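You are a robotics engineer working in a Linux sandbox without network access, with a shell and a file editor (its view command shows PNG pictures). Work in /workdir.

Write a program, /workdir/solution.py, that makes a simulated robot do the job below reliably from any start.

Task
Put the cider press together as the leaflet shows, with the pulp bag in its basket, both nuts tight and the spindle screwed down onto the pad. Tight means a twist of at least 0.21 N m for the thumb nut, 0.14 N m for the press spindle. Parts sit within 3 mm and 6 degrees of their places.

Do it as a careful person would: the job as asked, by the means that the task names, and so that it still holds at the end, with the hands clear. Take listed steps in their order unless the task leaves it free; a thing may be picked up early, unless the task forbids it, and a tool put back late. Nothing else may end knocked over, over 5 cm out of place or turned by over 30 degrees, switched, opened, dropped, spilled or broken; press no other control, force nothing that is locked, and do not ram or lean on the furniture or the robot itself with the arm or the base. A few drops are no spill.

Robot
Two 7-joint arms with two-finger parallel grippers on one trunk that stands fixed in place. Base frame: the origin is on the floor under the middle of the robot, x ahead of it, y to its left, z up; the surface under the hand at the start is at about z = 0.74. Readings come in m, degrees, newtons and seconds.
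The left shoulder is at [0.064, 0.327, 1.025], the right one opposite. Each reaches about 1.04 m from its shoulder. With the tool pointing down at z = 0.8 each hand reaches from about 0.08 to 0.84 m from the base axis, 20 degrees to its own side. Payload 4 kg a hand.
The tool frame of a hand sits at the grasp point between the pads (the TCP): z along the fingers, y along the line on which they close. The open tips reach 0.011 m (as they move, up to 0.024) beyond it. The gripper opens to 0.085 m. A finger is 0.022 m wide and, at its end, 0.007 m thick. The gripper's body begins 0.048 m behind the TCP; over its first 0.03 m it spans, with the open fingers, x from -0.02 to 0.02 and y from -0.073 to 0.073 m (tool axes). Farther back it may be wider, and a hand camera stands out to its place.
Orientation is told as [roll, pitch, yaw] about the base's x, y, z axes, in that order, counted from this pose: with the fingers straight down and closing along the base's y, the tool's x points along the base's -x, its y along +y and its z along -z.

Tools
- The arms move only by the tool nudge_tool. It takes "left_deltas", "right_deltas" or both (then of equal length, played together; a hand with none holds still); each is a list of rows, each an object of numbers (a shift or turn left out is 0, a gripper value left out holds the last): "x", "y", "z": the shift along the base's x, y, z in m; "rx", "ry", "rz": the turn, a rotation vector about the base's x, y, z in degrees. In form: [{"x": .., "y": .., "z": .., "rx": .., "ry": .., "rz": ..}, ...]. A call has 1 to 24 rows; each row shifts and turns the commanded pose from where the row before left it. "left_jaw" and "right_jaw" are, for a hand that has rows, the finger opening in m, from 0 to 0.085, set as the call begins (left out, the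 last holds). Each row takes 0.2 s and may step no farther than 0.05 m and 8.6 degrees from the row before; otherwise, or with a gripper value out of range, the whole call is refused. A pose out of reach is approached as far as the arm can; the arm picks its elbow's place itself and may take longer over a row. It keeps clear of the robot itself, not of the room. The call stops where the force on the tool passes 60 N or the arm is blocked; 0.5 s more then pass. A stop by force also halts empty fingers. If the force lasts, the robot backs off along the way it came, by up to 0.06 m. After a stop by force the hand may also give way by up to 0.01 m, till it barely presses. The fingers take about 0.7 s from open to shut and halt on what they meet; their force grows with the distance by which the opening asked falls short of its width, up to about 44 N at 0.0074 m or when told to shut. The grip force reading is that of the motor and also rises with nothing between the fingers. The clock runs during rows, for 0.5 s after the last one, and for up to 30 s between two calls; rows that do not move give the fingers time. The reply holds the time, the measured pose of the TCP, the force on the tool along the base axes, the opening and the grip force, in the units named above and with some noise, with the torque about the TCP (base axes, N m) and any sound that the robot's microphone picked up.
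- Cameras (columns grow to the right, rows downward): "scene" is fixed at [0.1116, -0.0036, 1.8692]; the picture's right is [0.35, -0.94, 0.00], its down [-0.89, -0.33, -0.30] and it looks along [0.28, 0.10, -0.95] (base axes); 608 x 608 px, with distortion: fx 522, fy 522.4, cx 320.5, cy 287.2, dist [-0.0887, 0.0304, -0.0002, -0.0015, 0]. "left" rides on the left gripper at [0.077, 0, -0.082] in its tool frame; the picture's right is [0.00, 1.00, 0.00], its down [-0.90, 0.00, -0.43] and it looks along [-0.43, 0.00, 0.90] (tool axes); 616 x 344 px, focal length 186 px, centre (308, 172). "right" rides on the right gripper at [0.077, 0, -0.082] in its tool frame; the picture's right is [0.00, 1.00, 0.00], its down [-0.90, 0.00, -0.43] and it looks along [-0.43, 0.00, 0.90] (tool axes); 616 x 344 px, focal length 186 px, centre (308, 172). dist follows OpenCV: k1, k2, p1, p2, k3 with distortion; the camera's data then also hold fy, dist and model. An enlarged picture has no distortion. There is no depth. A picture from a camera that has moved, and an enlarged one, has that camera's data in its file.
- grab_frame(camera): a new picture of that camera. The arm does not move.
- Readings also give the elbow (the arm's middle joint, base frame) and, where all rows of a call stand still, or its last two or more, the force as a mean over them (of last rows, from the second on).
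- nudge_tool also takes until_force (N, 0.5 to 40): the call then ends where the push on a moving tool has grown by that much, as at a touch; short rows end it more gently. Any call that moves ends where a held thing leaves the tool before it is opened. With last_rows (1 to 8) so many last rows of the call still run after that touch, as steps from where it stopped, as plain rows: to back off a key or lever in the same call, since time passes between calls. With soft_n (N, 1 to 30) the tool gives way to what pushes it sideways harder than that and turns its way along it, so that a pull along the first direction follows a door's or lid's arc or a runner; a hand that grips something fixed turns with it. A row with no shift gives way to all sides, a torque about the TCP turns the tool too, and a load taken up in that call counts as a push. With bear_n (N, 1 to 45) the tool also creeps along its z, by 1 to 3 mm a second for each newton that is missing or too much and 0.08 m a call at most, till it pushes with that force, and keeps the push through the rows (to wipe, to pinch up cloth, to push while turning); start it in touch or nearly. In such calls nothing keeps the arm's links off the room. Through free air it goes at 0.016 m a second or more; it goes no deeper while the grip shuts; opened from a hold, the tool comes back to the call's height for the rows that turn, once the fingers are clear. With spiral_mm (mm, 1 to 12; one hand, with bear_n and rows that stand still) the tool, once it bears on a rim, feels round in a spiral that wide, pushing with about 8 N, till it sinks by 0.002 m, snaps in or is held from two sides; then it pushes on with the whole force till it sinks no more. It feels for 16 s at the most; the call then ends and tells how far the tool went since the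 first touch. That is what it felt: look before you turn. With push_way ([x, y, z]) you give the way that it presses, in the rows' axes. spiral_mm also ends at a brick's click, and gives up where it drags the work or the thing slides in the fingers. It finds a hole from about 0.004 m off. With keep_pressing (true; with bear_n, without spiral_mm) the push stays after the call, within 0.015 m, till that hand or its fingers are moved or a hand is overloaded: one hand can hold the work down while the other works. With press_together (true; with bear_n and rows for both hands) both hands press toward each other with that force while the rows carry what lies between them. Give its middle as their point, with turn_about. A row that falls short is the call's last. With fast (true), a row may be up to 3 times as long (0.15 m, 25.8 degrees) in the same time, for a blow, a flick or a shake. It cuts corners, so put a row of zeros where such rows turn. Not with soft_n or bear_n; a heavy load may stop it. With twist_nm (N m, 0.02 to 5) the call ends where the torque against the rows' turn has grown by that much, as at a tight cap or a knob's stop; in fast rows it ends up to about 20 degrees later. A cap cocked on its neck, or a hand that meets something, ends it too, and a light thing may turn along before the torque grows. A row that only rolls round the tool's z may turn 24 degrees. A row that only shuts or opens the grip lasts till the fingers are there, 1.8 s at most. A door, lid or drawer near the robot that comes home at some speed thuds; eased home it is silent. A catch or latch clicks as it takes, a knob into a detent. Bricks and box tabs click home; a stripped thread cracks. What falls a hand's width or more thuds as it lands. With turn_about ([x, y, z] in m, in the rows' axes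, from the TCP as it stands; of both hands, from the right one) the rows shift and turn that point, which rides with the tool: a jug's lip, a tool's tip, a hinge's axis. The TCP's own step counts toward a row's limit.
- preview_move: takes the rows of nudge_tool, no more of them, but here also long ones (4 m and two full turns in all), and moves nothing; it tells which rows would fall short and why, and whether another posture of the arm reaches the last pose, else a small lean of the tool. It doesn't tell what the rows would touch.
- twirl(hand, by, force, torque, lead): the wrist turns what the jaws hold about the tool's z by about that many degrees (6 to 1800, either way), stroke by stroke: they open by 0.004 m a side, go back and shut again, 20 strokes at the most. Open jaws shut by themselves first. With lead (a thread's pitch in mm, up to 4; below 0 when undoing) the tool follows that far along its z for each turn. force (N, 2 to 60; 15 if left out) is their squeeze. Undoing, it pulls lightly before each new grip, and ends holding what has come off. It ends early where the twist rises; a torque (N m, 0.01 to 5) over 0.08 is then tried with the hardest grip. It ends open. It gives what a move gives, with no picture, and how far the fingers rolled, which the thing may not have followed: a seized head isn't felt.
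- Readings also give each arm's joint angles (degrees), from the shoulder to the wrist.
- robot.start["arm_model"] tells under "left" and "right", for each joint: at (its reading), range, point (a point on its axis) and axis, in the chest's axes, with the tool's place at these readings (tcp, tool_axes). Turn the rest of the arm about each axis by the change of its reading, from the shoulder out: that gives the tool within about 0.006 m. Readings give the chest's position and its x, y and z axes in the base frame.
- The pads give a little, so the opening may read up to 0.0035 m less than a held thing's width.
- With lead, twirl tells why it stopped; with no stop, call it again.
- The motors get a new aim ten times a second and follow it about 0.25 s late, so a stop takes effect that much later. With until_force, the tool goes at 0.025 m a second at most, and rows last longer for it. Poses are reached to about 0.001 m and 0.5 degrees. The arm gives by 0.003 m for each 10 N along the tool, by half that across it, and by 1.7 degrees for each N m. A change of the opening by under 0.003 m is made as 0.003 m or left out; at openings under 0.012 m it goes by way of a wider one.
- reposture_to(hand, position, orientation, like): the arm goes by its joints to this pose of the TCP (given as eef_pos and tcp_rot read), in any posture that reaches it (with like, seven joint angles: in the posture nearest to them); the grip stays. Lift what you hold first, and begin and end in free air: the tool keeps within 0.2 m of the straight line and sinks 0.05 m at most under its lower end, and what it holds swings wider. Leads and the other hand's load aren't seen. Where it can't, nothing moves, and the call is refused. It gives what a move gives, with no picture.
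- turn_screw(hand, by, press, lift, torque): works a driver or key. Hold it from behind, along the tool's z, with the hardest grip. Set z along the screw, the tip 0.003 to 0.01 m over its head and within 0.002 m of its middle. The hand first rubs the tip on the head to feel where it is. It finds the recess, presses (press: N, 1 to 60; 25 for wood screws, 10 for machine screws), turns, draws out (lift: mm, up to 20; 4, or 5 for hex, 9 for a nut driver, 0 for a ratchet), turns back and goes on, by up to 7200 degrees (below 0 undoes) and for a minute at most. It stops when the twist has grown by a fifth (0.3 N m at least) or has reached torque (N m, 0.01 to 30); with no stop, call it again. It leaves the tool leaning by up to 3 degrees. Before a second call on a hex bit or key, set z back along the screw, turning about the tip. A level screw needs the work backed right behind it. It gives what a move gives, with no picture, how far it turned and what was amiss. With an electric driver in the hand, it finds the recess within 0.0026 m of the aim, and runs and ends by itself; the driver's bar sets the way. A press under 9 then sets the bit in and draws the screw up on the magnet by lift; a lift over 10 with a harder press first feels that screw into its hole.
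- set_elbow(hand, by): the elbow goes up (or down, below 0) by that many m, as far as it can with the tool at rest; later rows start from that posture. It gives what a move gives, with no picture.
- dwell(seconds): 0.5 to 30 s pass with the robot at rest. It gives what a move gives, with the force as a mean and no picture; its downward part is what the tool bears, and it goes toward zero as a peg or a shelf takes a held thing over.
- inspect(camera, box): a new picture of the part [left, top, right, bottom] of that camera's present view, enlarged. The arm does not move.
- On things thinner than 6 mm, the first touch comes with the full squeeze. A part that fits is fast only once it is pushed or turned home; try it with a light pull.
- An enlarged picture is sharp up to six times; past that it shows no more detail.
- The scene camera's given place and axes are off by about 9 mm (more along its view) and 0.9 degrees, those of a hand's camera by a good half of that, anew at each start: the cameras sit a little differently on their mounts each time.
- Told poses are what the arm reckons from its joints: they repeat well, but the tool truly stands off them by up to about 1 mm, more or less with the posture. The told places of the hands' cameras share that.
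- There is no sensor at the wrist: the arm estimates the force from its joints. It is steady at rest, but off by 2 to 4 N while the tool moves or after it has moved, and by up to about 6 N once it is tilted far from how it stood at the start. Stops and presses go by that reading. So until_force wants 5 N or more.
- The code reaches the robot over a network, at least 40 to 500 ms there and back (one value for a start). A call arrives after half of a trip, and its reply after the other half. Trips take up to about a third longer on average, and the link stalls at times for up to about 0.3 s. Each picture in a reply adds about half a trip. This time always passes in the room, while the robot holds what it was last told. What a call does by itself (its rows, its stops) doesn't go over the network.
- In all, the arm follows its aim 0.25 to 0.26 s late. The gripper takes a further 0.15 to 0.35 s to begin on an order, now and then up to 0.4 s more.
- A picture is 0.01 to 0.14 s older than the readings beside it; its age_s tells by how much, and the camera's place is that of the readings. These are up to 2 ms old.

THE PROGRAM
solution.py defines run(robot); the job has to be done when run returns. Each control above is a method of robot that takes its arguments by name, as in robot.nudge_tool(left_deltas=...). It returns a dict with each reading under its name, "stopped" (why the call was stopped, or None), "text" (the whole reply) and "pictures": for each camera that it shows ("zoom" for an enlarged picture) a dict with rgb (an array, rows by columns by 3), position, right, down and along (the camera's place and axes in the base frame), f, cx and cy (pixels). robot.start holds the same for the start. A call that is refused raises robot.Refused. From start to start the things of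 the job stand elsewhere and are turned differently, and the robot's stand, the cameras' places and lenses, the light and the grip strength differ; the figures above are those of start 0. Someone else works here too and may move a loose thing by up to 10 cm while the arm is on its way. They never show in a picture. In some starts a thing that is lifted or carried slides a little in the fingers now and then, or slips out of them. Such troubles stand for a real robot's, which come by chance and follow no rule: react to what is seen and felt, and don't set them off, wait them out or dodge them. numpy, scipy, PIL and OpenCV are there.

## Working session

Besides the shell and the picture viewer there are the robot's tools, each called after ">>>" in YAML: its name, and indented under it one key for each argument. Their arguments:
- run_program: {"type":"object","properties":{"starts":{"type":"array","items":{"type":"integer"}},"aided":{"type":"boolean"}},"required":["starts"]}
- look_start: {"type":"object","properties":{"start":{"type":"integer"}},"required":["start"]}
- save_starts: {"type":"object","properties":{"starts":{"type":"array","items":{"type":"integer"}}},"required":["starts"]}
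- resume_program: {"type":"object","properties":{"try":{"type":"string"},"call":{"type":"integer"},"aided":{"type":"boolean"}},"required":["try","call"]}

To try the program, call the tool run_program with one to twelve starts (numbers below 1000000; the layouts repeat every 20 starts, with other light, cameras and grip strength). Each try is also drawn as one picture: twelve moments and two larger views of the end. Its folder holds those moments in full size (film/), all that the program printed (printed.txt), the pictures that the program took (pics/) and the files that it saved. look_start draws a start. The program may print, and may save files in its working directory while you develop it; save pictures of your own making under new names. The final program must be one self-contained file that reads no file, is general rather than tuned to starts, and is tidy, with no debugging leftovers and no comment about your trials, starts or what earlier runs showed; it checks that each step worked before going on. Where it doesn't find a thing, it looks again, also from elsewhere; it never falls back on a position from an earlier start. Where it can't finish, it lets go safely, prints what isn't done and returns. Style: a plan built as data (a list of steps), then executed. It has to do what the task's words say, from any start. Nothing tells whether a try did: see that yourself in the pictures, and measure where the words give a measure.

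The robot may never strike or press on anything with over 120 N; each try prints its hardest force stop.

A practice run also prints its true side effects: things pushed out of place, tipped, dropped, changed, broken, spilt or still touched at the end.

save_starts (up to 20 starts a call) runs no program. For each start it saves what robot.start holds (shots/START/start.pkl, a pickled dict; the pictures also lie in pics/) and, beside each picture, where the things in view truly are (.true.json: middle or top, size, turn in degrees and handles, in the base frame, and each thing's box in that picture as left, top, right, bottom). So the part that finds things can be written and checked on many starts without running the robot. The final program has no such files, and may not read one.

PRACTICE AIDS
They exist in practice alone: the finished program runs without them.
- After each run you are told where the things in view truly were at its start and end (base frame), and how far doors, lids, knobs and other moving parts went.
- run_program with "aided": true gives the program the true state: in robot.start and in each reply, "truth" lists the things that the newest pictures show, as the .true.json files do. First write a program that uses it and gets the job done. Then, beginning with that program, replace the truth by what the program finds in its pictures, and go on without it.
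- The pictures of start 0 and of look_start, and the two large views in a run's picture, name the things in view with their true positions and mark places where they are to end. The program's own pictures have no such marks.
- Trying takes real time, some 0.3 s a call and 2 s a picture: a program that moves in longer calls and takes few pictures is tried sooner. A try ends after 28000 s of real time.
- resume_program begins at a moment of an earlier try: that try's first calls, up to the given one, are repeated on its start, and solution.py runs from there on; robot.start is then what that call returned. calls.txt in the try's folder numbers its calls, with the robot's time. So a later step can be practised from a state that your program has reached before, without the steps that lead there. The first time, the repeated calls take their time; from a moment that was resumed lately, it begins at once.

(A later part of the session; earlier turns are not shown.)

```bash
cd /workdir && cat runs/010_start4/log.txt | cut -c1-260 | head -230
```

```text
#1 nudge_ l deltas=12r[-30.6,357.6,29.7,0.0,0.0,90.0] t=3.2 p=[420.6 450.2 1079.9] e=[0.6 0.2 -0.1][0. -0.2 0.2] F=[-1 0 0] Tz=0.14 w=85.1 q=[-16 9 4 90 -1 81 109] STOP=None : [[1.0, 0.0001, 0.0], [-0.0001, 1.0, 0.0], [0.0, 0.0, 1.0]]
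#2 repost l t=5.2 p=[419.9 450.4 1079.8] e=[-0.1 0.4 -0.2][-0.1 0.2 0.1] F=[0 1 0] Tz=0.07 w=85.1 q=[-38 11 -24 89 4 81 104] STOP=None : [[1.0, 0.0, 0.0], [0.0, 1.0, 0.0], [0.0, 0.0, 1.0]]
#3 nudge_ r deltas=12r[-33.6,-151.2,50.6,0.0,0.0,-90.0] t=8.2 p=[420.1 -450.7 1080.3] e=[0.1 -0.7 0.3][0. -0.3 -0. ] F=[-1 -1 0] Tz=0.12 w=85.1 q=[-69 22 -72 88 21 84 86] STOP=None : [[1.0, 0.0, 0.0], [0.0, 1.0, 0.0], [0.0, 0.0, 1.0]]
#4 repost r t=11.1 p=[419.9 -450.3 1079.4] e=[-0.1 -0.3 -0.6][-0.1 0.1 -0. ] F=[0 -1 0] Tz=0.03 w=85.1 q=[-38 11 -24 89 5 81 104] STOP=None : [[1.0, 0.0, 0.0], [0.0, 1.0, 0.0], [0.0, 0.0, 1.0]]
#5 nudge_ l deltas=3r[60.1,78.1,-35.0,-11.9,-0.2,-0.1] jaw=0.085 t=12.3 p=[480.1 528.1 1045.5] e=[0.1 -0.4 0.7][-0. -0.1 -0.3] F=[-1 -1 0] Tz=0.08 w=85.1 q=[-45 28 -21 73 -1 86 116] STOP=None : [[1.0, 0.0, 0.0], [0.0, 1.0, 0.0001], [0.0, -0.0001, 1.0]]
#6 inspec l box=[90, 0, 526, 244]
#7 nudge_ l deltas=6r[0.0,-210.0,0.0,0.0,0.0,-0.0] jaw=0.085 t=14.3 p=[479.4 317.8 1045. ] e=[-0.6 -0.7 0.2][0.3 -0.1 -0.3] F=[0 2 -1] Tz=0.21 w=85.1 q=[-26 18 -26 88 -4 76 92] STOP=None : [[1.0, -0.0001, 0.0], [0.0001, 1.0, 0.0], [0.0, 0.0, 1.0]]
#8 inspec l box=[90, 0, 526, 244]
#9 nudge_ l deltas=6r[0.0,-220.0,0.0,0.0,0.0,0.0] jaw=0.085 t=17.0 p=[480.5 98.8 1044.8] e=[0.5 0.3 -0. ][0.3 -0.1 -0.3] F=[-1 1 0] Tz=0.03 w=85.1 q=[2 23 -30 82 1 72 61] STOP=None : [[1.0, 0.0, 0.0], [0.0, 1.0, 0.0], [0.0, 0.0, 1.0]]
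#10 inspec l box=[90, 0, 526, 244]
#11 nudge_ l deltas=1r[0.0,0.0,0.0,0.0,0.0,0.0] jaw=0.06 t=19.3 p=[480.2 97.8 1044.8] e=[0.2 -0.7 -0. ][0.3 -0.1 -0.3] F=[0 1 0] Tz=0.14 w=60.5 q=[2 23 -30 82 1 72 61] STOP=None : [[1.0, 0.0, 0.0], [0.0, 1.0, 0.0], [0.0, 0.0, 1.0]]
#12 inspec l box=[180, 165, 436, 308]
#13 nudge_ l deltas=14r[-83.5,-142.7,-14.9,6.0,-8.4,-108.6] jaw=0.085 t=25.2 p=[395.8 -44.8 1029.6] e=[-0.7 -0.6 -0.3][-0.2 0.1 -0. ] F=[0 1 0] Tz=0.0 w=85.1 q=[21 36 -52 72 27 84 130] STOP=None : [[1.0, 0.0, 0.0], [0.0, 1.0, 0.0], [0.0, 0.0, 1.0]]
#14 inspec l box=[103, 3, 506, 228]
#15 nudge_ l deltas=13r[0.0,-0.0,0.0,-0.0,-0.0,100.0] jaw=0.085 t=28.5 p=[396.1 -45.4 1029.6] e=[-0.4 -1.2 -0.3][0.2 -0.2 -0. ] F=[1 0 -1] Tz=0.14 w=85.1 q=[33 30 -27 73 14 80 40] STOP=None : [[1.0, 0.0, 0.0], [0.0, 1.0, 0.0], [0.0, 0.0, 1.0]]
#16 inspec l box=[159, 56, 449, 217]
#17 nudge_ l deltas=11r[0.0,0.0,0.0,0.0,-0.0,85.0] jaw=0.085 t=31.4 p=[395.6 -45.2 1029.8] e=[-0.9 -1. -0.1][0.1 0.1 0.1] F=[0 0 -1] Tz=0.01 w=85.1 q=[43 28 -8 73 4 79 -38] STOP=None : [[1.0, 0.0, 0.0], [0.0, 1.0, 0.0], [0.0, 0.0, 1.0]]
#18 inspec l box=[96, 14, 479, 227]
#19 nudge_ l deltas=11r[-0.0,0.0,0.0,0.0,0.0,85.0] jaw=0.085 t=34.3 p=[396. -44.6 1029.7] e=[-0.5 -0.4 -0.2][-0.1 0.4 -0. ] F=[0 1 0] Tz=0.07 w=85.1 q=[54 28 11 74 -5 80 -115] STOP=None : [[1.0, 0.0, 0.0], [0.0, 1.0, 0.0], [0.0, 0.0, 1.0]]
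#20 inspec l box=[120, 15, 479, 215]
#21 nudge_ l deltas=1r[0.0,0.0,0.0,0.0,0.0,0.0] jaw=0.085 t=35.2 p=[396.2 -44.6 1029.6] e=[-0.3 -0.4 -0.3][-0.1 0.4 -0.2] F=[0 1 0] Tz=0.08 w=85.1 q=[54 28 10 74 -5 80 -115] STOP=None : [[1.0, 0.0, 0.0], [0.0, 1.0, 0.0], [0.0, 0.0, 1.0]]
#22 inspec l box=[160, 160, 456, 325]
CAL left [-2.1 -0.5  6.8  0.3  0.2 -0.3] [ 0.32  0.18 -0.28] 3.0s
#23 nudge_ l deltas=21r[23.5,494.2,50.1,-0.0,0.0,-161.4] t=40.6 p=[418.8 448.6 1079.4] e=[-1.2 -1.4 -0.6][-0. -0.4 0. ] F=[0 -1 0] Tz=0.22 w=85.1 q=[-30 10 -14 90 2 80 106] STOP=None : [[1.0, 0.0, 0.0], [0.0, 1.0, 0.0], [0.0, 0.0, 1.0]]
#24 nudge_ r deltas=3r[60.1,-78.2,-34.7,12.1,-0.1,-0.0] jaw=0.085 t=41.8 p=[480.4 -528.3 1045.1] e=[0.4 0.2 0.4][-0. 0.1 0.3] F=[-1 -1 1] Tz=0.01 w=85.1 q=[-45 28 -22 73 -1 86 116] STOP=None : [[1.0, 0.0, 0.0], [0.0, 1.0, 0.0], [0.0, 0.0, 1.0]]
#25 inspec r box=[90, 0, 526, 244]
#26 nudge_ r deltas=6r[0.0,210.0,0.0,0.0,-0.0,-0.0] jaw=0.085 t=43.8 p=[479.8 -318.2 1045.4] e=[-0.2 0.3 0.7][-0.1 0.1 0.1] F=[0 0 1] Tz=0.11 w=85.1 q=[-27 19 -27 88 -4 76 92] STOP=None : [[1.0, 0.0001, 0.0], [-0.0001, 1.0, 0.0], [0.0, 0.0, 1.0]]
#27 inspec r box=[90, 0, 526, 244]
#28 nudge_ r deltas=6r[0.0,220.0,0.0,0.0,-0.0,-0.0] jaw=0.085 t=45.9 p=[479.6 -97.9 1044.4] e=[-0.4 0.6 -0.3][-0.1 0.1 0. ] F=[-1 -2 -1] Tz=-0.08 w=85.1 q=[1 23 -30 82 1 72 61] STOP=None : [[1.0, 0.0001, 0.0], [-0.0001, 1.0, 0.0], [0.0, 0.0, 1.0]]
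#29 inspec r box=[90, 0, 526, 244]
#30 nudge_ r deltas=1r[0.0,0.0,0.0,0.0,0.0,0.0] jaw=0.06 t=47.2 p=[479.6 -97.8 1045.1] e=[-0.4 0.7 0.4][0. 0.1 0. ] F=[-1 -2 -1] Tz=-0.11 w=60.5 q=[1 23 -30 82 1 72 61] STOP=None : [[1.0, 0.0, 0.0], [0.0, 1.0, 0.0], [0.0, 0.0, 1.0]]
#31 inspec r box=[180, 165, 436, 308]
#32 nudge_ r deltas=13r[-84.5,54.4,-14.9,-6.7,-8.1,100.5] jaw=0.085 t=52.6 p=[395.8 -42.9 1031.3] e=[0.2 1.2 1.5][0. -0. 0.2] F=[0 -2 0] Tz=-0.05 w=85.1 q=[7 28 -53 85 22 79 130] STOP=None : [[1.0, 0.0, 0.0], [0.0, 1.0, 0.0], [0.0, 0.0, 1.0]]
#33 inspec r box=[139, 18, 510, 226]
#34 nudge_ r deltas=13r[0.0,0.0,-0.0,0.0,-0.0,-100.0] jaw=0.085 t=55.9 p=[396. -43.3 1030.8] e=[0.4 0.8 1. ][0.1 -0.1 0. ] F=[-1 0 0] Tz=0.03 w=85.1 q=[20 22 -29 86 11 76 40] STOP=None : [[1.0, 0.0, 0.0], [0.0, 1.0, 0.0], [0.0, 0.0, 1.0]]
#35 inspec r box=[171, 49, 445, 201]
#36 nudge_ r deltas=11r[0.0,-0.0,0.0,-0.0,-0.0,-85.0] jaw=0.085 t=58.9 p=[395.1 -43.6 1030.9] e=[-0.5 0.5 1.1][-0.1 -0.3 -0.2] F=[0 -1 2] Tz=0.02 w=85.1 q=[32 19 -11 86 4 75 -39] STOP=None : [[1.0, 0.0, 0.0], [0.0, 1.0, 0.0], [0.0, 0.0, 1.0]]
#37 inspec r box=[131, 23, 487, 222]
#38 nudge_ r deltas=11r[-0.0,-0.0,0.0,-0.0,0.0,-85.0] jaw=0.085 t=61.8 p=[395.4 -43.6 1031. ] e=[-0.2 0.5 1.2][0. -0.1 0.1] F=[0 -1 -1] Tz=-0.1 w=85.1 q=[44 19 5 86 -2 75 -118] STOP=None : [[1.0, 0.0, 0.0], [0.0, 1.0, 0.0], [0.0, 0.0, 1.0]]
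#39 inspec r box=[161, 48, 468, 219]
#40 nudge_ r deltas=1r[0.0,0.0,0.0,0.0,0.0,0.0] jaw=0.085 t=62.7 p=[395.4 -43.7 1031. ] e=[-0.2 0.4 1.2][-0.1 -0.1 0. ] F=[0 -1 -1] Tz=-0.1 w=85.1 q=[44 19 5 86 -2 75 -118] STOP=None : [[1.0, 0.0, 0.0], [0.0, 1.0, 0.0], [0.0, 0.0, 1.0]]
#41 inspec r box=[160, 160, 456, 325]
CAL right [ 1.1  1.  -0.7 -0.   0.4 -0.3] [-0.01  0.41 -0.26] 2.8s
#42 nudge_ r deltas=22r[24.5,-405.9,50.1,0.0,0.0,169.5] t=68.2 p=[419.1 -449. 1081.2] e=[-0.9 1. 1.2][0.1 -0.3 0.1] F=[1 0 1] Tz=0.07 w=85.1 q=[-12 9 8 90 -1 81 110] STOP=None : [[1.0, 0.0, 0.0], [0.0, 1.0, 0.0], [0.0, 0.0, 1.0]]
#43 repost r t=70.4 p=[420.1 -450.3 1079.8] e=[0.1 -0.3 -0.2][0.2 0.2 -0.1] F=[0 0 1] Tz=0.06 w=85.1 q=[-37 11 -22 89 4 81 104] STOP=None : [[1.0, 0.0, 0.0], [0.0, 1.0, 0.0], [0.0, 0.0, 1.0]]
FOUND press base [ 0.397 -0.046  0.74 ] 178 0 true-est [  0.1  -0.  -10.5] yaw 0.6 tilt 0 c [0.397, -0.035, 0.831]
FOUND leaflet [ 0.7   -0.117  0.74 ] 5 0 
FOUND rack [0.497 0.275 0.74 ] -91 0 
FOUND cross beam [ 0.53  -0.311  0.74 ] 99 0 true-est [-0.9 -0.8  0. ] yaw -0.0 tilt 0 c [0.529, -0.312, 0.748]
FOUND pocket ring [0.341 0.219 0.74 ] 8 0 true-est [-0.5  0.6  0. ] yaw 0.1 tilt 0 c [0.341, 0.22, 0.752]
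FOUND top hoop [ 0.388 -0.289  0.74 ] 34 0 true-est [-0.4 -1.  -0.5] yaw 0.0 tilt 0 c [0.388, -0.29, 0.75]
FOUND pressing plate [ 0.338 -0.517  0.74 ] 0 0 true-est [ 0.  -0.8  0. ] yaw 0.0 tilt 0 c [0.338, -0.518, 0.755]
FOUND pulp bag [0.333 0.4   0.74 ] 0 0 true-est [0.2 1.1 0. ] yaw 0.0 tilt 0 c [0.333, 0.401, 0.784]
FOUND apple [ 0.717 -0.559  0.74 ] 0 0 
FOUND apple [ 0.81  -0.553  0.74 ] 0 0 
FOUND apple [ 0.771 -0.469  0.74 ] 0 0 
FOUND thumb nut [ 0.426 -0.41   0.74 ] 0 0 true-est [194.  103.8   0. ] yaw 0.0 tilt 0 c [0.62, -0.306, 0.747]
FOUND thumb nut [ 0.619 -0.306  0.74 ] 0 0 true-est [0.8 0.1 0. ] yaw 0.0 tilt 0 c [0.62, -0.306, 0.747]
FOUND pressure pad [ 0.639 -0.161  0.74 ] 0 0 true-est [ 0.3 -0.8  0. ] yaw 0.0 tilt 0 c [0.639, -0.162, 0.748]
FOUND spindle [0.675 0.197 0.744] 39 83 
STEP 0 set the pocket ring round the boss after call 43
CHOOSE pocket ring left [49.8895 20.6649 24.    ] yaw 120 lean 0 final 0.1s
#44 nudge_ l deltas=10r[-125.1,-258.0,-251.8,0.0,-0.0,30.4] jaw=0.032 t=85.3 p=[293.9 190.2 827.8] e=[-1.1 -1.9 -0.5][0.5 -0.3 0.1] F=[0 1 0] Tz=0.14 w=32.0 q=[18 20 -16 135 14 26 13] STOP=None : [[1.0, 0.0, 0.0], [0.0, 1.0, 0.0], [0.0, 0.0, 1.0]]
#45 inspec l box=[0, 0, 616, 344]
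   refine pocket ring [ 0.1  0.2  0.   0.   0.  -0.3] 0.65
   refine pocket ring [ 0.1  0.2  0.   0.   0.  -1.4] 0.65
LOCATE pocket ring [ 0.1  0.2  0.   0.   0.  -0.3] true-est [-0.6  0.4  0. ] yaw 0.4 tilt 0 c [0.341, 0.22, 0.752] 0.1s
#46 nudge_ l deltas=1r[-0.0,0.4,0.0,-0.0,0.0,-0.3] jaw=0.032 t=86.4 p=[294.3 191. 828.1] e=[-0.6 -1.5 -0.2][0.3 -0.3 -0.1] F=[-1 0 0] Tz=0.17 w=32.0 q=[17 20 -17 135 14 26 14] STOP=None : [[1.0, 0.0, 0.0], [0.0, 1.0, 0.0], [0.0, 0.0, 1.0]]
#47 nudge_ l deltas=7r[0.0,0.0,-32.0,0.0,0.0,0.0] until_force=8 t=88.3 p=[293.9 191. 795.2] e=[-1. -1.5 -1.1][0.3 -0.3 -0.2] F=[0 -1 0] Tz=0.19 w=32.0 q=[22 26 -12 138 18 18 10] STOP=None : [[1.0, 0.0, 0.0], [0.0, 1.0, 0.0], [0.0, 0.0, 1.0]]
#48 nudge_ l deltas=6r[0.0,0.0,-22.0,0.0,0.0,0.0] until_force=8 t=90.1 p=[294. 191.1 773.6] e=[-0.9 -1.4 -0.7][0.3 -0.3 -0.2] F=[0 1 0] Tz=0.05 w=32.0 q=[25 30 -8 139 21 12 8] STOP=None : [[1.0, 0.0, 0.0], [0.0, 1.0, 0.0], [0.0, 0.0, 1.0]]
#49 nudge_ l deltas=1r[0.7,1.1,0.5,-0.2,0.2,0.2] t=90.9 p=[294.3 192.1 773.9] e=[-1.4 -1.5 -0.9][0.3 0.1 -0.3] F=[0 0 -1] Tz=0.11 w=32.0 q=[23 30 -9 138 20 13 9] STOP=None : [[1.0, 0.0, 0.0], [0.0, 1.0, 0.0], [0.0, 0.0, 1.0]]
#50 nudge_ l deltas=1r[0.5,0.3,0.3,-0.0,-0.3,0.2] t=91.6 p=[295. 191.8 774.1] e=[-1.2 -2.2 -1. ][0.1 -0.1 0. ] F=[0 0 -1] Tz=0.13 w=32.0 q=[23 30 -9 139 20 12 9] STOP=None : [[1.0, 0.0, 0.0], [0.0, 1.0, 0.0], [0.0, 0.0, 1.0]]
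#51 nudge_ l deltas=1r[-0.1,0.6,0.1,0.1,0.1,-0.2] t=92.4 p=[295.5 193.1 774.1] e=[-0.6 -1.4 -1.1][0. -0.3 -0.2] F=[0 0 -1] Tz=0.06 w=32.0 q=[23 30 -9 139 21 12 9] STOP=None : [[1.0, 0.0, 0.0], [0.0, 1.0, 0.0], [0.0, 0.0, 1.0]]
#52 nudge_ l deltas=1r[-0.5,-0.5,0.1,0.1,0.1,0.2] t=93.2 p=[294.2 192.5 775.1] e=[-1.5 -1.5 -0.3][0.1 0. 0.2] F=[0 0 -1] Tz=0.19 w=32.0 q=[23 30 -9 138 20 13 9] STOP=None : [[1.0, 0.0, 0.0], [0.0, 1.0, 0.0], [0.0, 0.0, 1.0]]
#53 nudge_ l deltas=1r[0.0,0.0,0.0,0.0,0.0,0.0] jaw=0.0 t=94.3 p=[294.6 192.1 774.5] e=[-1.1 -1.9 -0.9][0.1 0. 0.2] F=[-1 0 0] Tz=0.06 w=16.6 q=[23 30 -9 138 20 13 9] STOP=None : [[1.0, 0.0, 0.0], [0.0, 1.0, 0.0], [0.0, 0.0, 1.0]]
#54 nudge_ l deltas=3r[0.0,0.0,30.0,0.0,0.0,0.0] t=95.5 p=[294.2 192.2 804.4] e=[-1.5 -1.8 -1. ][-0. 0.3 0.2] F=[-1 0 -4] Tz=0.03 w=16.6 q=[18 25 -15 136 17 21 12] STOP=None : [[1.0, 0.0, 0.0], [0.0, 1.0, 0.0], [0.0, 0.0, 1.0]]
#55 nudge_ l deltas=11r[50.6,-259.4,80.7,0.1,0.0,-9.0] t=98.3 p=[345. -66.8 884.3] e=[-1.3 -1.4 -1.8][0.2 -0.2 -0.1] F=[-1 -1 -2] Tz=0.06 w=16.6 q=[41 36 -22 91 15 56 2] STOP=None : [[1.0, 0.0, 0.0], [0.0, 1.0, 0.0], [0.0, 0.0, 1.0]]
#56 inspec l box=[0, 0, 616, 344]
HOLD [ 0.9  0.1 -0.8 -0.1  0.3 -0.1] true-est [-0.2  0.6 -0.2] yaw 0.5 tilt 0 c [0.395, -0.047, 0.863]
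   refine press base [-0.1  0.3 -0.   0.   0.  -0. ] 0.79
#57 nudge_ l deltas=1r[-0.2,0.5,0.0,0.3,0.0,-0.2] t=99.3 p=[345.1 -67.1 885.1] e=[-1. -2.2 -1. ][0.2 -0.2 0.1] F=[-1 0 -3] Tz=0.09 w=16.6 q=[41 36 -22 91 15 57 2] STOP=None : [[1.0, 0.0, 0.0], [0.0, 1.0, 0.0], [0.0, 0.0, 1.0]]
#58 nudge_ l deltas=14r[0.0,0.0,-65.4,0.0,0.0,0.0] until_force=8 t=102.7 p=[344.8 -66.6 818.9] e=[-1.3 -1.7 -1.8][0.3 -0. 0. ] F=[-1 0 -3] Tz=0.22 w=16.6 q=[42 41 -19 95 18 48 0] STOP=None : [[1.0, 0.0, 0.0], [0.0, 1.0, 0.0], [0.0, 0.0, 1.0]]
#59 nudge_ l deltas=1r[1.0,1.3,1.4,-0.2,0.0,-0.0] t=103.5 p=[346. -65.6 820.5] e=[-1.1 -2. -1.6][0.4 -0.1 0.1] F=[-1 0 -3] Tz=0.11 w=16.6 q=[42 41 -20 95 18 48 0] STOP=None : [[1.0, 0.0, 0.0], [0.0, 1.0, 0.0], [0.0, 0.0, 1.0]]
#60 nudge_ l deltas=1r[0.1,0.5,0.2,-0.1,0.1,-0.1] t=104.2 p=[346.2 -65.4 820.6] e=[-1. -2.4 -1.7][-0.2 -0.3 0.1] F=[-1 0 -3] Tz=0.09 w=16.6 q=[42 41 -20 96 17 47 0] STOP=None : [[1.0, 0.0, 0.0], [0.0, 1.0, 0.0], [0.0, 0.0, 1.0]]
#61 nudge_ l deltas=1r[-0.1,0.4,0.1,0.4,0.2,-0.0] t=105.0 p=[345.9 -65. 821.3] e=[-1.2 -2.4 -1.1][0.3 -0.3 0.1] F=[-1 0 -3] Tz=-0.05 w=16.6 q=[42 41 -20 95 18 48 0] STOP=None : [[1.0, 0.0, 0.0], [0.0, 1.0, 0.0], [0.0, 0.0, 1.0]]
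#62 nudge_ l deltas=1r[0.1,0.1,-0.5,-0.3,0.0,-0.0] t=105.8 p=[346.2 -64.3 820. ] e=[-1. -1.7 -1.9][0. 0.1 0.1] F=[-1 0 -4] Tz=0.1 w=16.6 q=[41 41 -20 95 17 47 1] STOP=None : [[1.0, 0.0, 0.0], [0.0, 1.0, 0.0], [0.0, 0.0, 1.0]]
#63 nudge_ l deltas=7r[0.0,0.0,-17.0,0.0,0.0,0.0] until_force=10 t=107.8 p=[346. -65.1 810.6] e=[-1.2 -2.5 5.7][0.2 -0.2 0. ] F=[-1 0 -1] Tz=0.06 w=16.6 q=[42 42 -19 95 18 46 0] STOP=stopped in row 7 (left hand): the force on the tool changed by as much as was
LOWER True [-0.1 -0.2  0.9]
#64 nudge_ l deltas=1r[0.0,0.0,0.0,0.0,0.0,0.0] jaw=0.032 t=109.0 p=[346. -65.2 810.7] e=[0. -0.1 0.1][-0. 0.1 0. ] F=[-1 0 0] Tz=0.09 w=32.3 q=[42 42 -19 95 18 46 0] STOP=None : [[1.0, 0.0, 0.0], [0.0, 1.0, 0.0], [0.0, 0.0, 1.0]]
#65 nudge_ l deltas=7r[0.0,0.0,99.4,0.0,0.0,0.0] t=111.0 p=[345.6 -64.3 909.8] e=[-0.4 0.8 -0.2][-0. 0.1 0. ] F=[-1 1 -2] Tz=0.02 w=32.3 q=[40 34 -22 89 14 60 3] STOP=None : [[1.0, 0.0, 0.0], [0.0, 1.0, 0.0], [0.0, 0.0, 1.0]]
#66 inspec l box=[71, 28, 462, 246]
   refine pocket ring [0.4 0.3 0.  0.  0.  0.1] 0.58
CONFIRM pocket ring [0.4 0.3 0.  0.  0.  0.1] 0.58 true-est [-1.  -0.1  0. ] yaw 0.5 tilt 0 c [0.396, -0.046, 0.788]
STEP 1 stand stave 1 in its pocket after call 66
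CHOOSE stave left (0, 0, 92) yaw 89 lean 0 final 0.1s
#67 nudge_ l deltas=12r[129.7,439.4,-7.7,-0.5,-0.3,-21.9] jaw=0.022 t=115.0 p=[475.2 374.2 902.5] e=[-0.5 -0.1 0.2][-0.3 0. -0. ] F=[0 0 0] Tz=0.09 w=22.4 q=[-24 27 -25 104 13 52 84] STOP=None : [[1.0, 0.0, 0.0], [0.0, 1.0, 0.0], [0.0, 0.0, 1.0]]
#68 inspec l box=[0, 0, 616, 344]
   refine rack [0.5 0.5 0.  0.  0.  0. ] 0.89
   refine rack [0.5 0.5 0.  0.  0.  1.4] 0.89
   refine rack [-0.8 -0.5  0.   0.   0.   1.3] 0.83
   refine rack [15.1  1.8 -0.   0.   0.   1.4] 0.53
LOCATE rack [0.5 0.5 0.  0.  0.  0. ]  0.8s
   refine stave [ 0.7 -0.5  0.   0.   0.   0.2] 0.88
LOCATE stave [ 1.2 -0.1  0.   0.   0.   0.2] true-est [-0.6  1.9  0. ] yaw -0.4 tilt 0 c [0.475, 0.375, 0.792] 0.8s
#69 nudge_ l deltas=1r[-0.1,-1.2,0.0,0.0,0.0,0.2] jaw=0.022 t=117.4 p=[475.2 373.1 902.1] e=[-0.5 0. -0.2][-0.3 0. -0.2] F=[0 0 -1] Tz=0.17 w=22.4 q=[-24 26 -25 104 13 52 84] STOP=None : [[1.0, 0.0, 0.0], [0.0, 1.0, 0.0], [0.0, 0.0, 1.0]]
#70 nudge_ l deltas=7r[0.0,0.0,-32.0,-0.0,0.0,-0.0] until_force=8 t=119.4 p=[475.6 373.4 869.8] e=[-0.1 0.3 -0.5][-0.3 0. -0.2] F=[0 1 0] Tz=0.25 w=22.4 q=[-23 30 -23 106 15 47 83] STOP=None : [[1.0, 0.0, 0.0], [0.0, 1.0, 0.0], [0.0, 0.0, 1.0]]
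#71 nudge_ l deltas=8r[0.0,0.0,-30.0,0.0,0.0,0.0] until_force=8 t=121.6 p=[475.6 373.5 839.9] e=[-0.1 0.4 -0.4][-0.3 0.1 -0.2] F=[-2 0 -1] Tz=0.23 w=22.4 q=[-22 33 -22 108 17 42 81] STOP=None : [[1.0, 0.0, 0.0], [0.0, 1.0, 0.0], [0.0, 0.0, 1.0]]
#72 nudge_ l deltas=1r[0.0,-0.3,0.3,0.2,-0.1,0.2] t=122.3 p=[475.7 373.3 840.1] e=[0. 0.5 -0.6][-0. -0. 0.1] F=[-2 0 -1] Tz=0.08 w=22.4 q=[-21 32 -22 109 17 42 80] STOP=None : [[1.0, 0.0, 0.0], [0.0, 1.0, 0.0], [0.0, 0.0, 1.0]]
#73 nudge_ l deltas=1r[-0.0,-0.2,0.2,-0.2,0.1,-0.2] t=123.1 p=[475.7 373.4 840.2] e=[0. 0.8 -0.7][0.1 -0.2 -0.2] F=[-2 0 -1] Tz=0.13 w=22.4 q=[-21 32 -22 109 17 42 80] STOP=None : [[1.0, 0.0, 0.0], [0.0, 1.0, 0.0], [0.0, 0.0, 1.0]]
#74 nudge_ l deltas=1r[-0.0,-0.3,0.1,-0.2,0.2,0.2] t=123.9 p=[475.5 372.8 840.3] e=[-0.1 0.5 -0.7][-0.2 -0.2 0.1] F=[-1 0 -1] Tz=0.23 w=22.4 q=[-22 32 -22 108 17 42 81] STOP=None : [[1.0, 0.0, 0.0], [0.0, 1.0, 0.0], [0.0, 0.0, 1.0]]
#75 nudge_ l deltas=1r[0.1,0.2,0.0,0.2,-0.0,-0.2] t=124.7 p=[475.5 373. 839.8] e=[-0.2 0.4 -1.2][0. 0.1 0. ] F=[-1 1 -2] Tz=0.21 w=22.4 q=[-21 33 -22 108 17 43 80] STOP=None : [[1.0, 0.0, 0.0], [0.0, 1.0, 0.0], [0.0, 0.0, 1.0]]
#76 nudge_ l deltas=1r[0.0,0.0,0.0,0.0,0.0,0.0] jaw=0.0 t=126.0 p=[476.1 372.8 840.2] e=[0.4 0.2 -0.8][-0.1 0. -0.1] F=[-1 1 -2] Tz=0.15 w=9.0 q=[-21 33 -22 108 17 43 80] STOP=None : [[1.0, 0.0, 0.0], [0.0, 1.0, 0.0], [0.0, 0.0, 1.0]]
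#77 nudge_ l deltas=3r[0.0,0.0,32.2,0.0,0.0,0.0] t=127.2 p=[475.2 372.6 872.9] e=[-0.5 0. -0.3][-0.1 0. 0. ] F=[-1 0 -2] Tz=0.02 w=9.0 q=[-22 29 -23 106 15 48 82] STOP=None : [[1.0, 0.0, 0.0], [0.0, 1.0, 0.0], [0.0, 0.0, 1.0]]
#78 nudge_ l deltas=16r[-28.2,-399.4,36.0,-0.1,0.0,21.5] t=131.1 p=[447.1 -27. 908.1] e=[-0.5 -0.2 -1.1][-0.1 -0. -0.1] F=[-2 0 1] Tz=0.09 w=9.0 q=[30 38 -22 81 14 63 15] STOP=None : [[1.0, 0.0, 0.0], [0.0, 1.0, 0.0], [0.0, 0.0, 1.0]]
#79 inspec l box=[191, 71, 539, 265]
HOLD [ 2.8  0.1 -3.2  0.4  3.4 -0.1] true-est [-2.5  5.7 -3.3] yaw 0.0 tilt 0 c [0.446, -0.025, 0.86]
   refine pocket ring [-0.8 -0.4  0.   0.   0.   0.1] 0.61
#80 nudge_ l deltas=1r[-1.4,1.6,0.0,3.0,1.6,0.0] t=132.0 p=[446.1 -24.9 908.5] e=[-0.1 0.3 -0.7][-0.2 -0.2 -0.2] F=[-1 1 0] Tz=0.14 w=9.0 q=[31 40 -21 78 15 68 15] STOP=None : [[1.0, 0.0, 0.0], [0.0, 1.0, 0.0], [0.0, 0.0, 1.0]]
#81 nudge_ l deltas=3r[0.0,0.0,-13.1,0.0,0.0,-0.0] until_force=8 t=133.2 p=[445.9 -24.6 895.2] e=[-0.3 0.6 -0.9][-0.2 -0.3 -0.1] F=[-1 1 0] Tz=0.01 w=9.0 q=[32 41 -21 79 15 66 15] STOP=None : [[1.0, 0.0, 0.0], [0.0, 1.0, 0.0], [0.0, 0.0, 1.0]]
#82 nudge_ l deltas=1r[0.2,-0.5,0.8,0.1,0.2,0.1] t=134.0 p=[445.8 -24.7 895.9] e=[-0.7 1. -1. ][-0.2 0. -0.3] F=[-1 1 -1] Tz=0.09 w=9.0 q=[31 41 -21 78 15 67 15] STOP=None : [[1.0, 0.0, 0.0], [0.0, 1.0, 0.0], [0.0, 0.0, 1.0]]
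#83 nudge_ l deltas=1r[0.3,-0.4,0.2,0.1,-0.2,0.2] t=134.7 p=[446.5 -26.1 896.9] e=[-0.3 -0.1 -0.2][-0.3 0.3 0.1] F=[-2 1 -1] Tz=0.02 w=9.0 q=[32 41 -21 78 15 67 15] STOP=None : [[1.0, 0.0, 0.0], [0.0, 1.0, 0.0], [0.0, 0.0, 1.0]]
#84 nudge_ l deltas=1r[-0.2,0.7,-0.6,0.1,-0.2,-0.3] t=135.5 p=[445.8 -24.7 895.7] e=[-0.7 0.6 -0.8][-0.4 -0.1 -0.2] F=[0 0 -1] Tz=0.02 w=9.0 q=[32 41 -21 79 15 66 15] STOP=None : [[1.0, 0.0, 0.0], [0.0, 1.0, 0.0], [0.0, 0.0, 1.0]]
#85 nudge_ l deltas=1r[0.3,-0.4,0.4,0.1,0.2,0.2] t=136.3 p=[446.2 -25.6 895.6] e=[-0.7 0.1 -1.2][0.2 0. 0.2] F=[0 0 -1] Tz=0.07 w=9.0 q=[32 41 -20 78 15 68 14] STOP=None : [[1.0, 0.0, 0.0], [0.0, 1.0, 0.0001], [0.0, -0.0001, 1.0]]
#86 nudge_ l deltas=13r[0.0,0.0,-32.0,0.0,0.0,0.0] until_force=10 t=137.8 p=[446.3 -25.8 893.3] e=[-0.6 -0.1 28.5][0.1 0. 0.1] F=[-1 0 0] Tz=0.18 w=9.0 q=[32 41 -20 78 15 67 14] STOP=stopped in row 5 (left hand): the force on the tool changed by as much as was
#87 nudge_ l deltas=2r[0.0,0.0,0.0,0.0,0.0,0.0] bear_n=10 spiral_mm=3 push_way=[0, 0, -1] t=155.0 p=[448.8 -25.7 892.9] e=[2.5 0.1 -0.4][-0.3 0.4 -1.1] F=[-2 0 8] Tz=0.02 w=9.0 q=[32 42 -20 78 15 67 16] STOP=None : [[1.0, 0.0, 0.0002], [0.0, 1.0, 0.0], [-0.000
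LOWER False [ 2.6 -0.5 22.8]
#88 nudge_ l deltas=1r[0.0,0.0,10.4,0.0,0.0,0.0] t=155.8 p=[450. -24.9 898. ] e=[1.2 0.8 -5.3][-0.1 -0.5 1. ] F=[0 0 -2] Tz=-0.02 w=9.0 q=[32 41 -20 78 15 67 15] STOP=None : [[1.0, 0.0, 0.0], [0.0, 1.0, 0.0], [0.0, 0.0, 1.0]]
#89 nudge_ l deltas=1r[-2.6,0.5,2.9,-0.2,-0.5,0.8] t=156.6 p=[447.3 -23.7 901.3] e=[1.1 1.5 -4.8][-0.2 -0.5 0.7] F=[0 0 -1] Tz=0.25 w=9.0 q=[32 40 -20 79 15 67 14] STOP=None : [[1.0, 0.0, 0.0], [0.0, 1.0, 0.0], [0.0, 0.0, 1.0]]
#90 inspec l box=[186, 59, 556, 266]
HOLD [-0.7 -0.1  0.4 -0.8 -1.1  0.1] true-est [-2.7  5.3 -1.7] yaw 0.2 tilt 4 c [0.445, -0.019, 0.854]
   refine pocket ring [ 0.7 -0.1  0.   0.   0.  -0.3] 0.62
#91 nudge_ l deltas=1r[0.6,-0.8,0.0,-0.7,-1.1,-0.2] t=157.5 p=[448.1 -24.9 901.1] e=[1.3 1.1 -5. ][0.3 -0.4 0.9] F=[0 0 0] Tz=0.19 w=9.0 q=[32 40 -20 80 15 66 14] STOP=None : [[1.0, 0.0, 0.0], [0.0, 1.0, 0.0], [0.0, 0.0, 1.0]]
#92 nudge_ l deltas=2r[0.0,0.0,-9.6,-0.0,-0.0,-0.0] until_force=8 t=158.5 p=[447.7 -25.4 893.1] e=[0.9 0.6 -3.4][0.1 -0.5 0.9] F=[0 -1 3] Tz=0.18 w=9.0 q=[32 40 -20 80 16 64 14] STOP=None : [[1.0, 0.0, 0.0], [0.0, 1.0, 0.0], [0.0, 0.0, 1.0]]
#93 nudge_ l deltas=1r[-0.7,-0.5,2.7,-0.1,0.4,-0.7] t=159.4 p=[446.7 -26. 893.8] e=[0.6 0.5 -5.5][-0.2 -0.3 0.7] F=[0 0 -1] Tz=0.14 w=9.0 q=[32 40 -20 80 15 64 15] STOP=None : [[1.0, 0.0, 0.0], [0.0, 1.0, 0.0], [0.0, 0.0, 1.0]]
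#94 nudge_ l deltas=1r[0.1,-0.0,2.2,0.2,-0.0,0.0] t=160.2 p=[447.1 -25.8 896.6] e=[0.9 0.8 -4.8][0.2 -0.5 0.7] F=[0 -1 -2] Tz=0.09 w=9.0 q=[32 40 -20 80 16 65 14] STOP=None : [[1.0, 0.0, 0.0], [0.0, 1.0, 0.0], [0.0, 0.0, 1.0]]
#95 nudge_ l deltas=1r[-0.2,-0.2,-0.1,-0.2,0.1,-0.0] t=161.0 p=[447.3 -25.9 896.5] e=[1.3 0.8 -4.9][-0.1 -0.4 0.8] F=[0 -1 -1] Tz=0.1 w=9.0 q=[32 40 -20 80 15 65 15] STOP=None : [[1.0, 0.0, 0.0], [0.0, 1.0, 0.0], [0.0, 0.0, 1.0]]
#96 nudge_ l deltas=1r[-0.4,-0.1,0.0,0.2,-0.0,-0.0] t=161.7 p=[446. -25.6 896.2] e=[0.4 1.2 -5.2][-0.3 -0.3 0.8] F=[0 -1 -1] Tz=0.09 w=9.0 q=[32 40 -20 80 15 65 15] STOP=None : [[1.0, 0.0, 0.0], [0.0, 1.0, 0.0], [0.0, 0.0, 1.0]]
#97 nudge_ l deltas=13r[0.0,0.0,-32.0,0.0,0.0,0.0] until_force=10 t=163.4 p=[446.3 -25.7 892.9] e=[0.7 1.1 23.5][-0.1 -0.4 0.8] F=[0 -1 -1] Tz=0.19 w=9.0 q=[32 40 -20 80 15 64 14] STOP=stopped in row 5 (left hand): the force on the tool changed by as much as w
#98 nudge_ l deltas=2r[0.0,0.0,0.0,0.0,0.0,0.0] bear_n=10 spiral_mm=3 push_way=[0, 0, -1] t=180.5 p=[448. -26.2 892.3] e=[1.7 -0.5 -0.6][0.2 0.4 -0.8] F=[-5 1 9] Tz=0.26 w=9.0 q=[32 41 -20 79 15 65 16] STOP=None : [[1.0, 0.0, 0.0002], [0.0, 1.0, 0.0], [-0.0002
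LOWER False [ 1.2 -0.2 21.8]
#99 nudge_ l deltas=1r[0.0,0.0,11.3,0.0,0.0,0.0] t=181.3 p=[449.2 -24.7 898.4] e=[1.2 1.5 -5.2][-0.2 -0.5 0.5] F=[0 0 -2] Tz=0.07 w=9.0 q=[32 40 -20 80 15 65 15] STOP=None : [[1.0, 0.0, 0.0], [0.0, 1.0, 0.0], [0.0, 0.0, 1.0]]
#100 nudge_ l deltas=1r[-1.2,0.2,2.9,-0.2,-0.4,0.7] t=182.1 p=[449. -24.6 901.8] e=[2.2 1.4 -4.7][-0.2 -0.5 0.6] F=[0 0 -2] Tz=0.08 w=9.0 q=[32 39 -20 80 15 65 14] STOP=None : [[1.0, 0.0, -0.0001], [0.0, 1.0, 0.0], [0.0001, 0.0, 1.0]]
#101 inspec l box=[191, 63, 554, 267]
HOLD [ 1.3 -0.  -1.2  0.4  0.1 -0. ] true-est [-3.1  6.5 -3.2] yaw -0.5 tilt 4 c [0.447, -0.02, 0.854]
   refine pocket ring [-0.4 -0.2  0.   0.   0.   1. ] 0.62
#102 nudge_ l deltas=1r[-1.2,2.0,0.0,-0.0,0.4,1.0] t=183.1 p=[447.8 -22.7 901.1] e=[2.2 1.3 -5.4][-0.1 -0.4 0.6] F=[0 -1 0] Tz=0.15 w=9.0 q=[32 39 -20 80 15 65 14] STOP=None : [[1.0, 0.0, 0.0], [0.0, 1.0, 0.0], [0.0, 0.0, 1.0]]
#103 nudge_ l deltas=3r[0.0,0.0,-11.2,0.0,0.0,-0.0] until_force=8 t=184.2 p=[447.1 -22.9 892.9] e=[1.5 1.1 -2.5][0.1 -0.5 0.6] F=[-2 0 4] Tz=-0.06 w=9.0 q=[32 40 -19 81 15 64 14] STOP=None : [[1.0, 0.0, 0.0001], [0.0, 1.0, 0.0], [-0.0001, 0.0, 1.0]]
#104 nudge_ l deltas=1r[-1.2,-0.9,2.0,-0.1,0.4,-0.5] t=185.0 p=[446. -23.6 892.7] e=[1.5 1.4 -4.6][-0.1 -0.4 0.6] F=[-1 0 1] Tz=0.08 w=9.0 q=[32 40 -20 80 15 64 14] STOP=None : [[1.0, 0.0, 0.0], [0.0, 1.0, 0.0], [0.0, 0.0, 1.0]]
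#105 nudge_ l deltas=1r[-0.3,-0.4,2.1,0.1,0.0,-0.1] t=185.8 p=[446.1 -23.5 894.9] e=[1.9 1.8 -4.6][-0.2 -0.6 0.8] F=[-1 0 -1] Tz=-0.1 w=9.0 q=[32 40 -20 80 15 64 14] STOP=None : [[1.0, 0.0, 0.0], [0.0, 1.0, 0.0], [0.0, 0.0, 1.0]]
#106 nudge_ l deltas=1r[-0.4,-0.4,0.4,0.1,0.2,-0.2] t=186.6 p=[445.8 -24.8 894.8] e=[2. 0.9 -5. ][-0. -0.3 0.9] F=[-1 0 -1] Tz=0.13 w=9.0 q=[32 40 -20 80 14 65 14] STOP=None : [[1.0, 0.0, 0.0], [0.0, 1.0, 0.0], [0.0, 0.0, 1.0]]
#107 nudge_ l deltas=1r[-0.1,0.6,0.4,-0.1,-0.2,-0.1] t=187.3 p=[444.9 -23.1 895.6] e=[1.2 2. -4.7][-0.2 -0.6 0.5] F=[0 0 -2] Tz=0.1 w=9.0 q=[32 40 -20 81 15 64 14] STOP=None : [[1.0, 0.0, -0.0001], [0.0, 1.0, 0.0], [0.0001, 0.0, 1.0]]
#108 nudge_ l deltas=13r[0.0,0.0,-32.0,0.0,0.0,0.0] until_force=10 t=188.9 p=[445.6 -23.6 892.8] e=[1.9 1.5 24.5][-0.1 -0.6 0.6] F=[-1 0 -1] Tz=0.36 w=9.0 q=[32 40 -20 81 15 64 14] STOP=stopped in row 5 (left hand): the force on the tool changed by as much as 
#109 nudge_ l deltas=2r[0.0,0.0,0.0,0.0,0.0,0.0] bear_n=10 spiral_mm=3 push_way=[0, 0, -1] t=206.1 p=[447.7 -24. 892.2] e=[2.1 -0.4 -0.6][-0.1 0.4 -0.7] F=[-6 2 8] Tz=0.31 w=9.0 q=[32 40 -20 80 14 65 16] STOP=None : [[1.0, 0.0, 0.0002], [0.0, 1.0, 0.0], [-0.00
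LOWER False [ 2.1  0.  22.8]
#110 nudge_ l deltas=1r[0.0,0.0,10.2,0.0,0.0,0.0] t=206.8 p=[448.2 -23. 897.1] e=[0.5 1. -5.3][-0.1 -0.4 1. ] F=[-2 0 -2] Tz=0.04 w=9.0 q=[32 40 -20 80 14 65 15] STOP=None : [[1.0, 0.0, 0.0], [0.0, 1.0, 0.0], [0.0, 0.0, 1.0]]
Traceback (most recent call last):
  File "solution.py", line 1497, in run
    step.action(job, step)
    ~~~~~~~~~~~^^^^^^^^^^^
  File "solution.py", line 1363, in fit_part
    self.put(arm, place)
    ~~~~~~~~^^^^^^^^^^^^
  File "solution.py", line 1348, in put
    raise Setback(f"the {thing.kind.name} does not go into its place")
<run_path>.Setback: the stave does not go into its place
```

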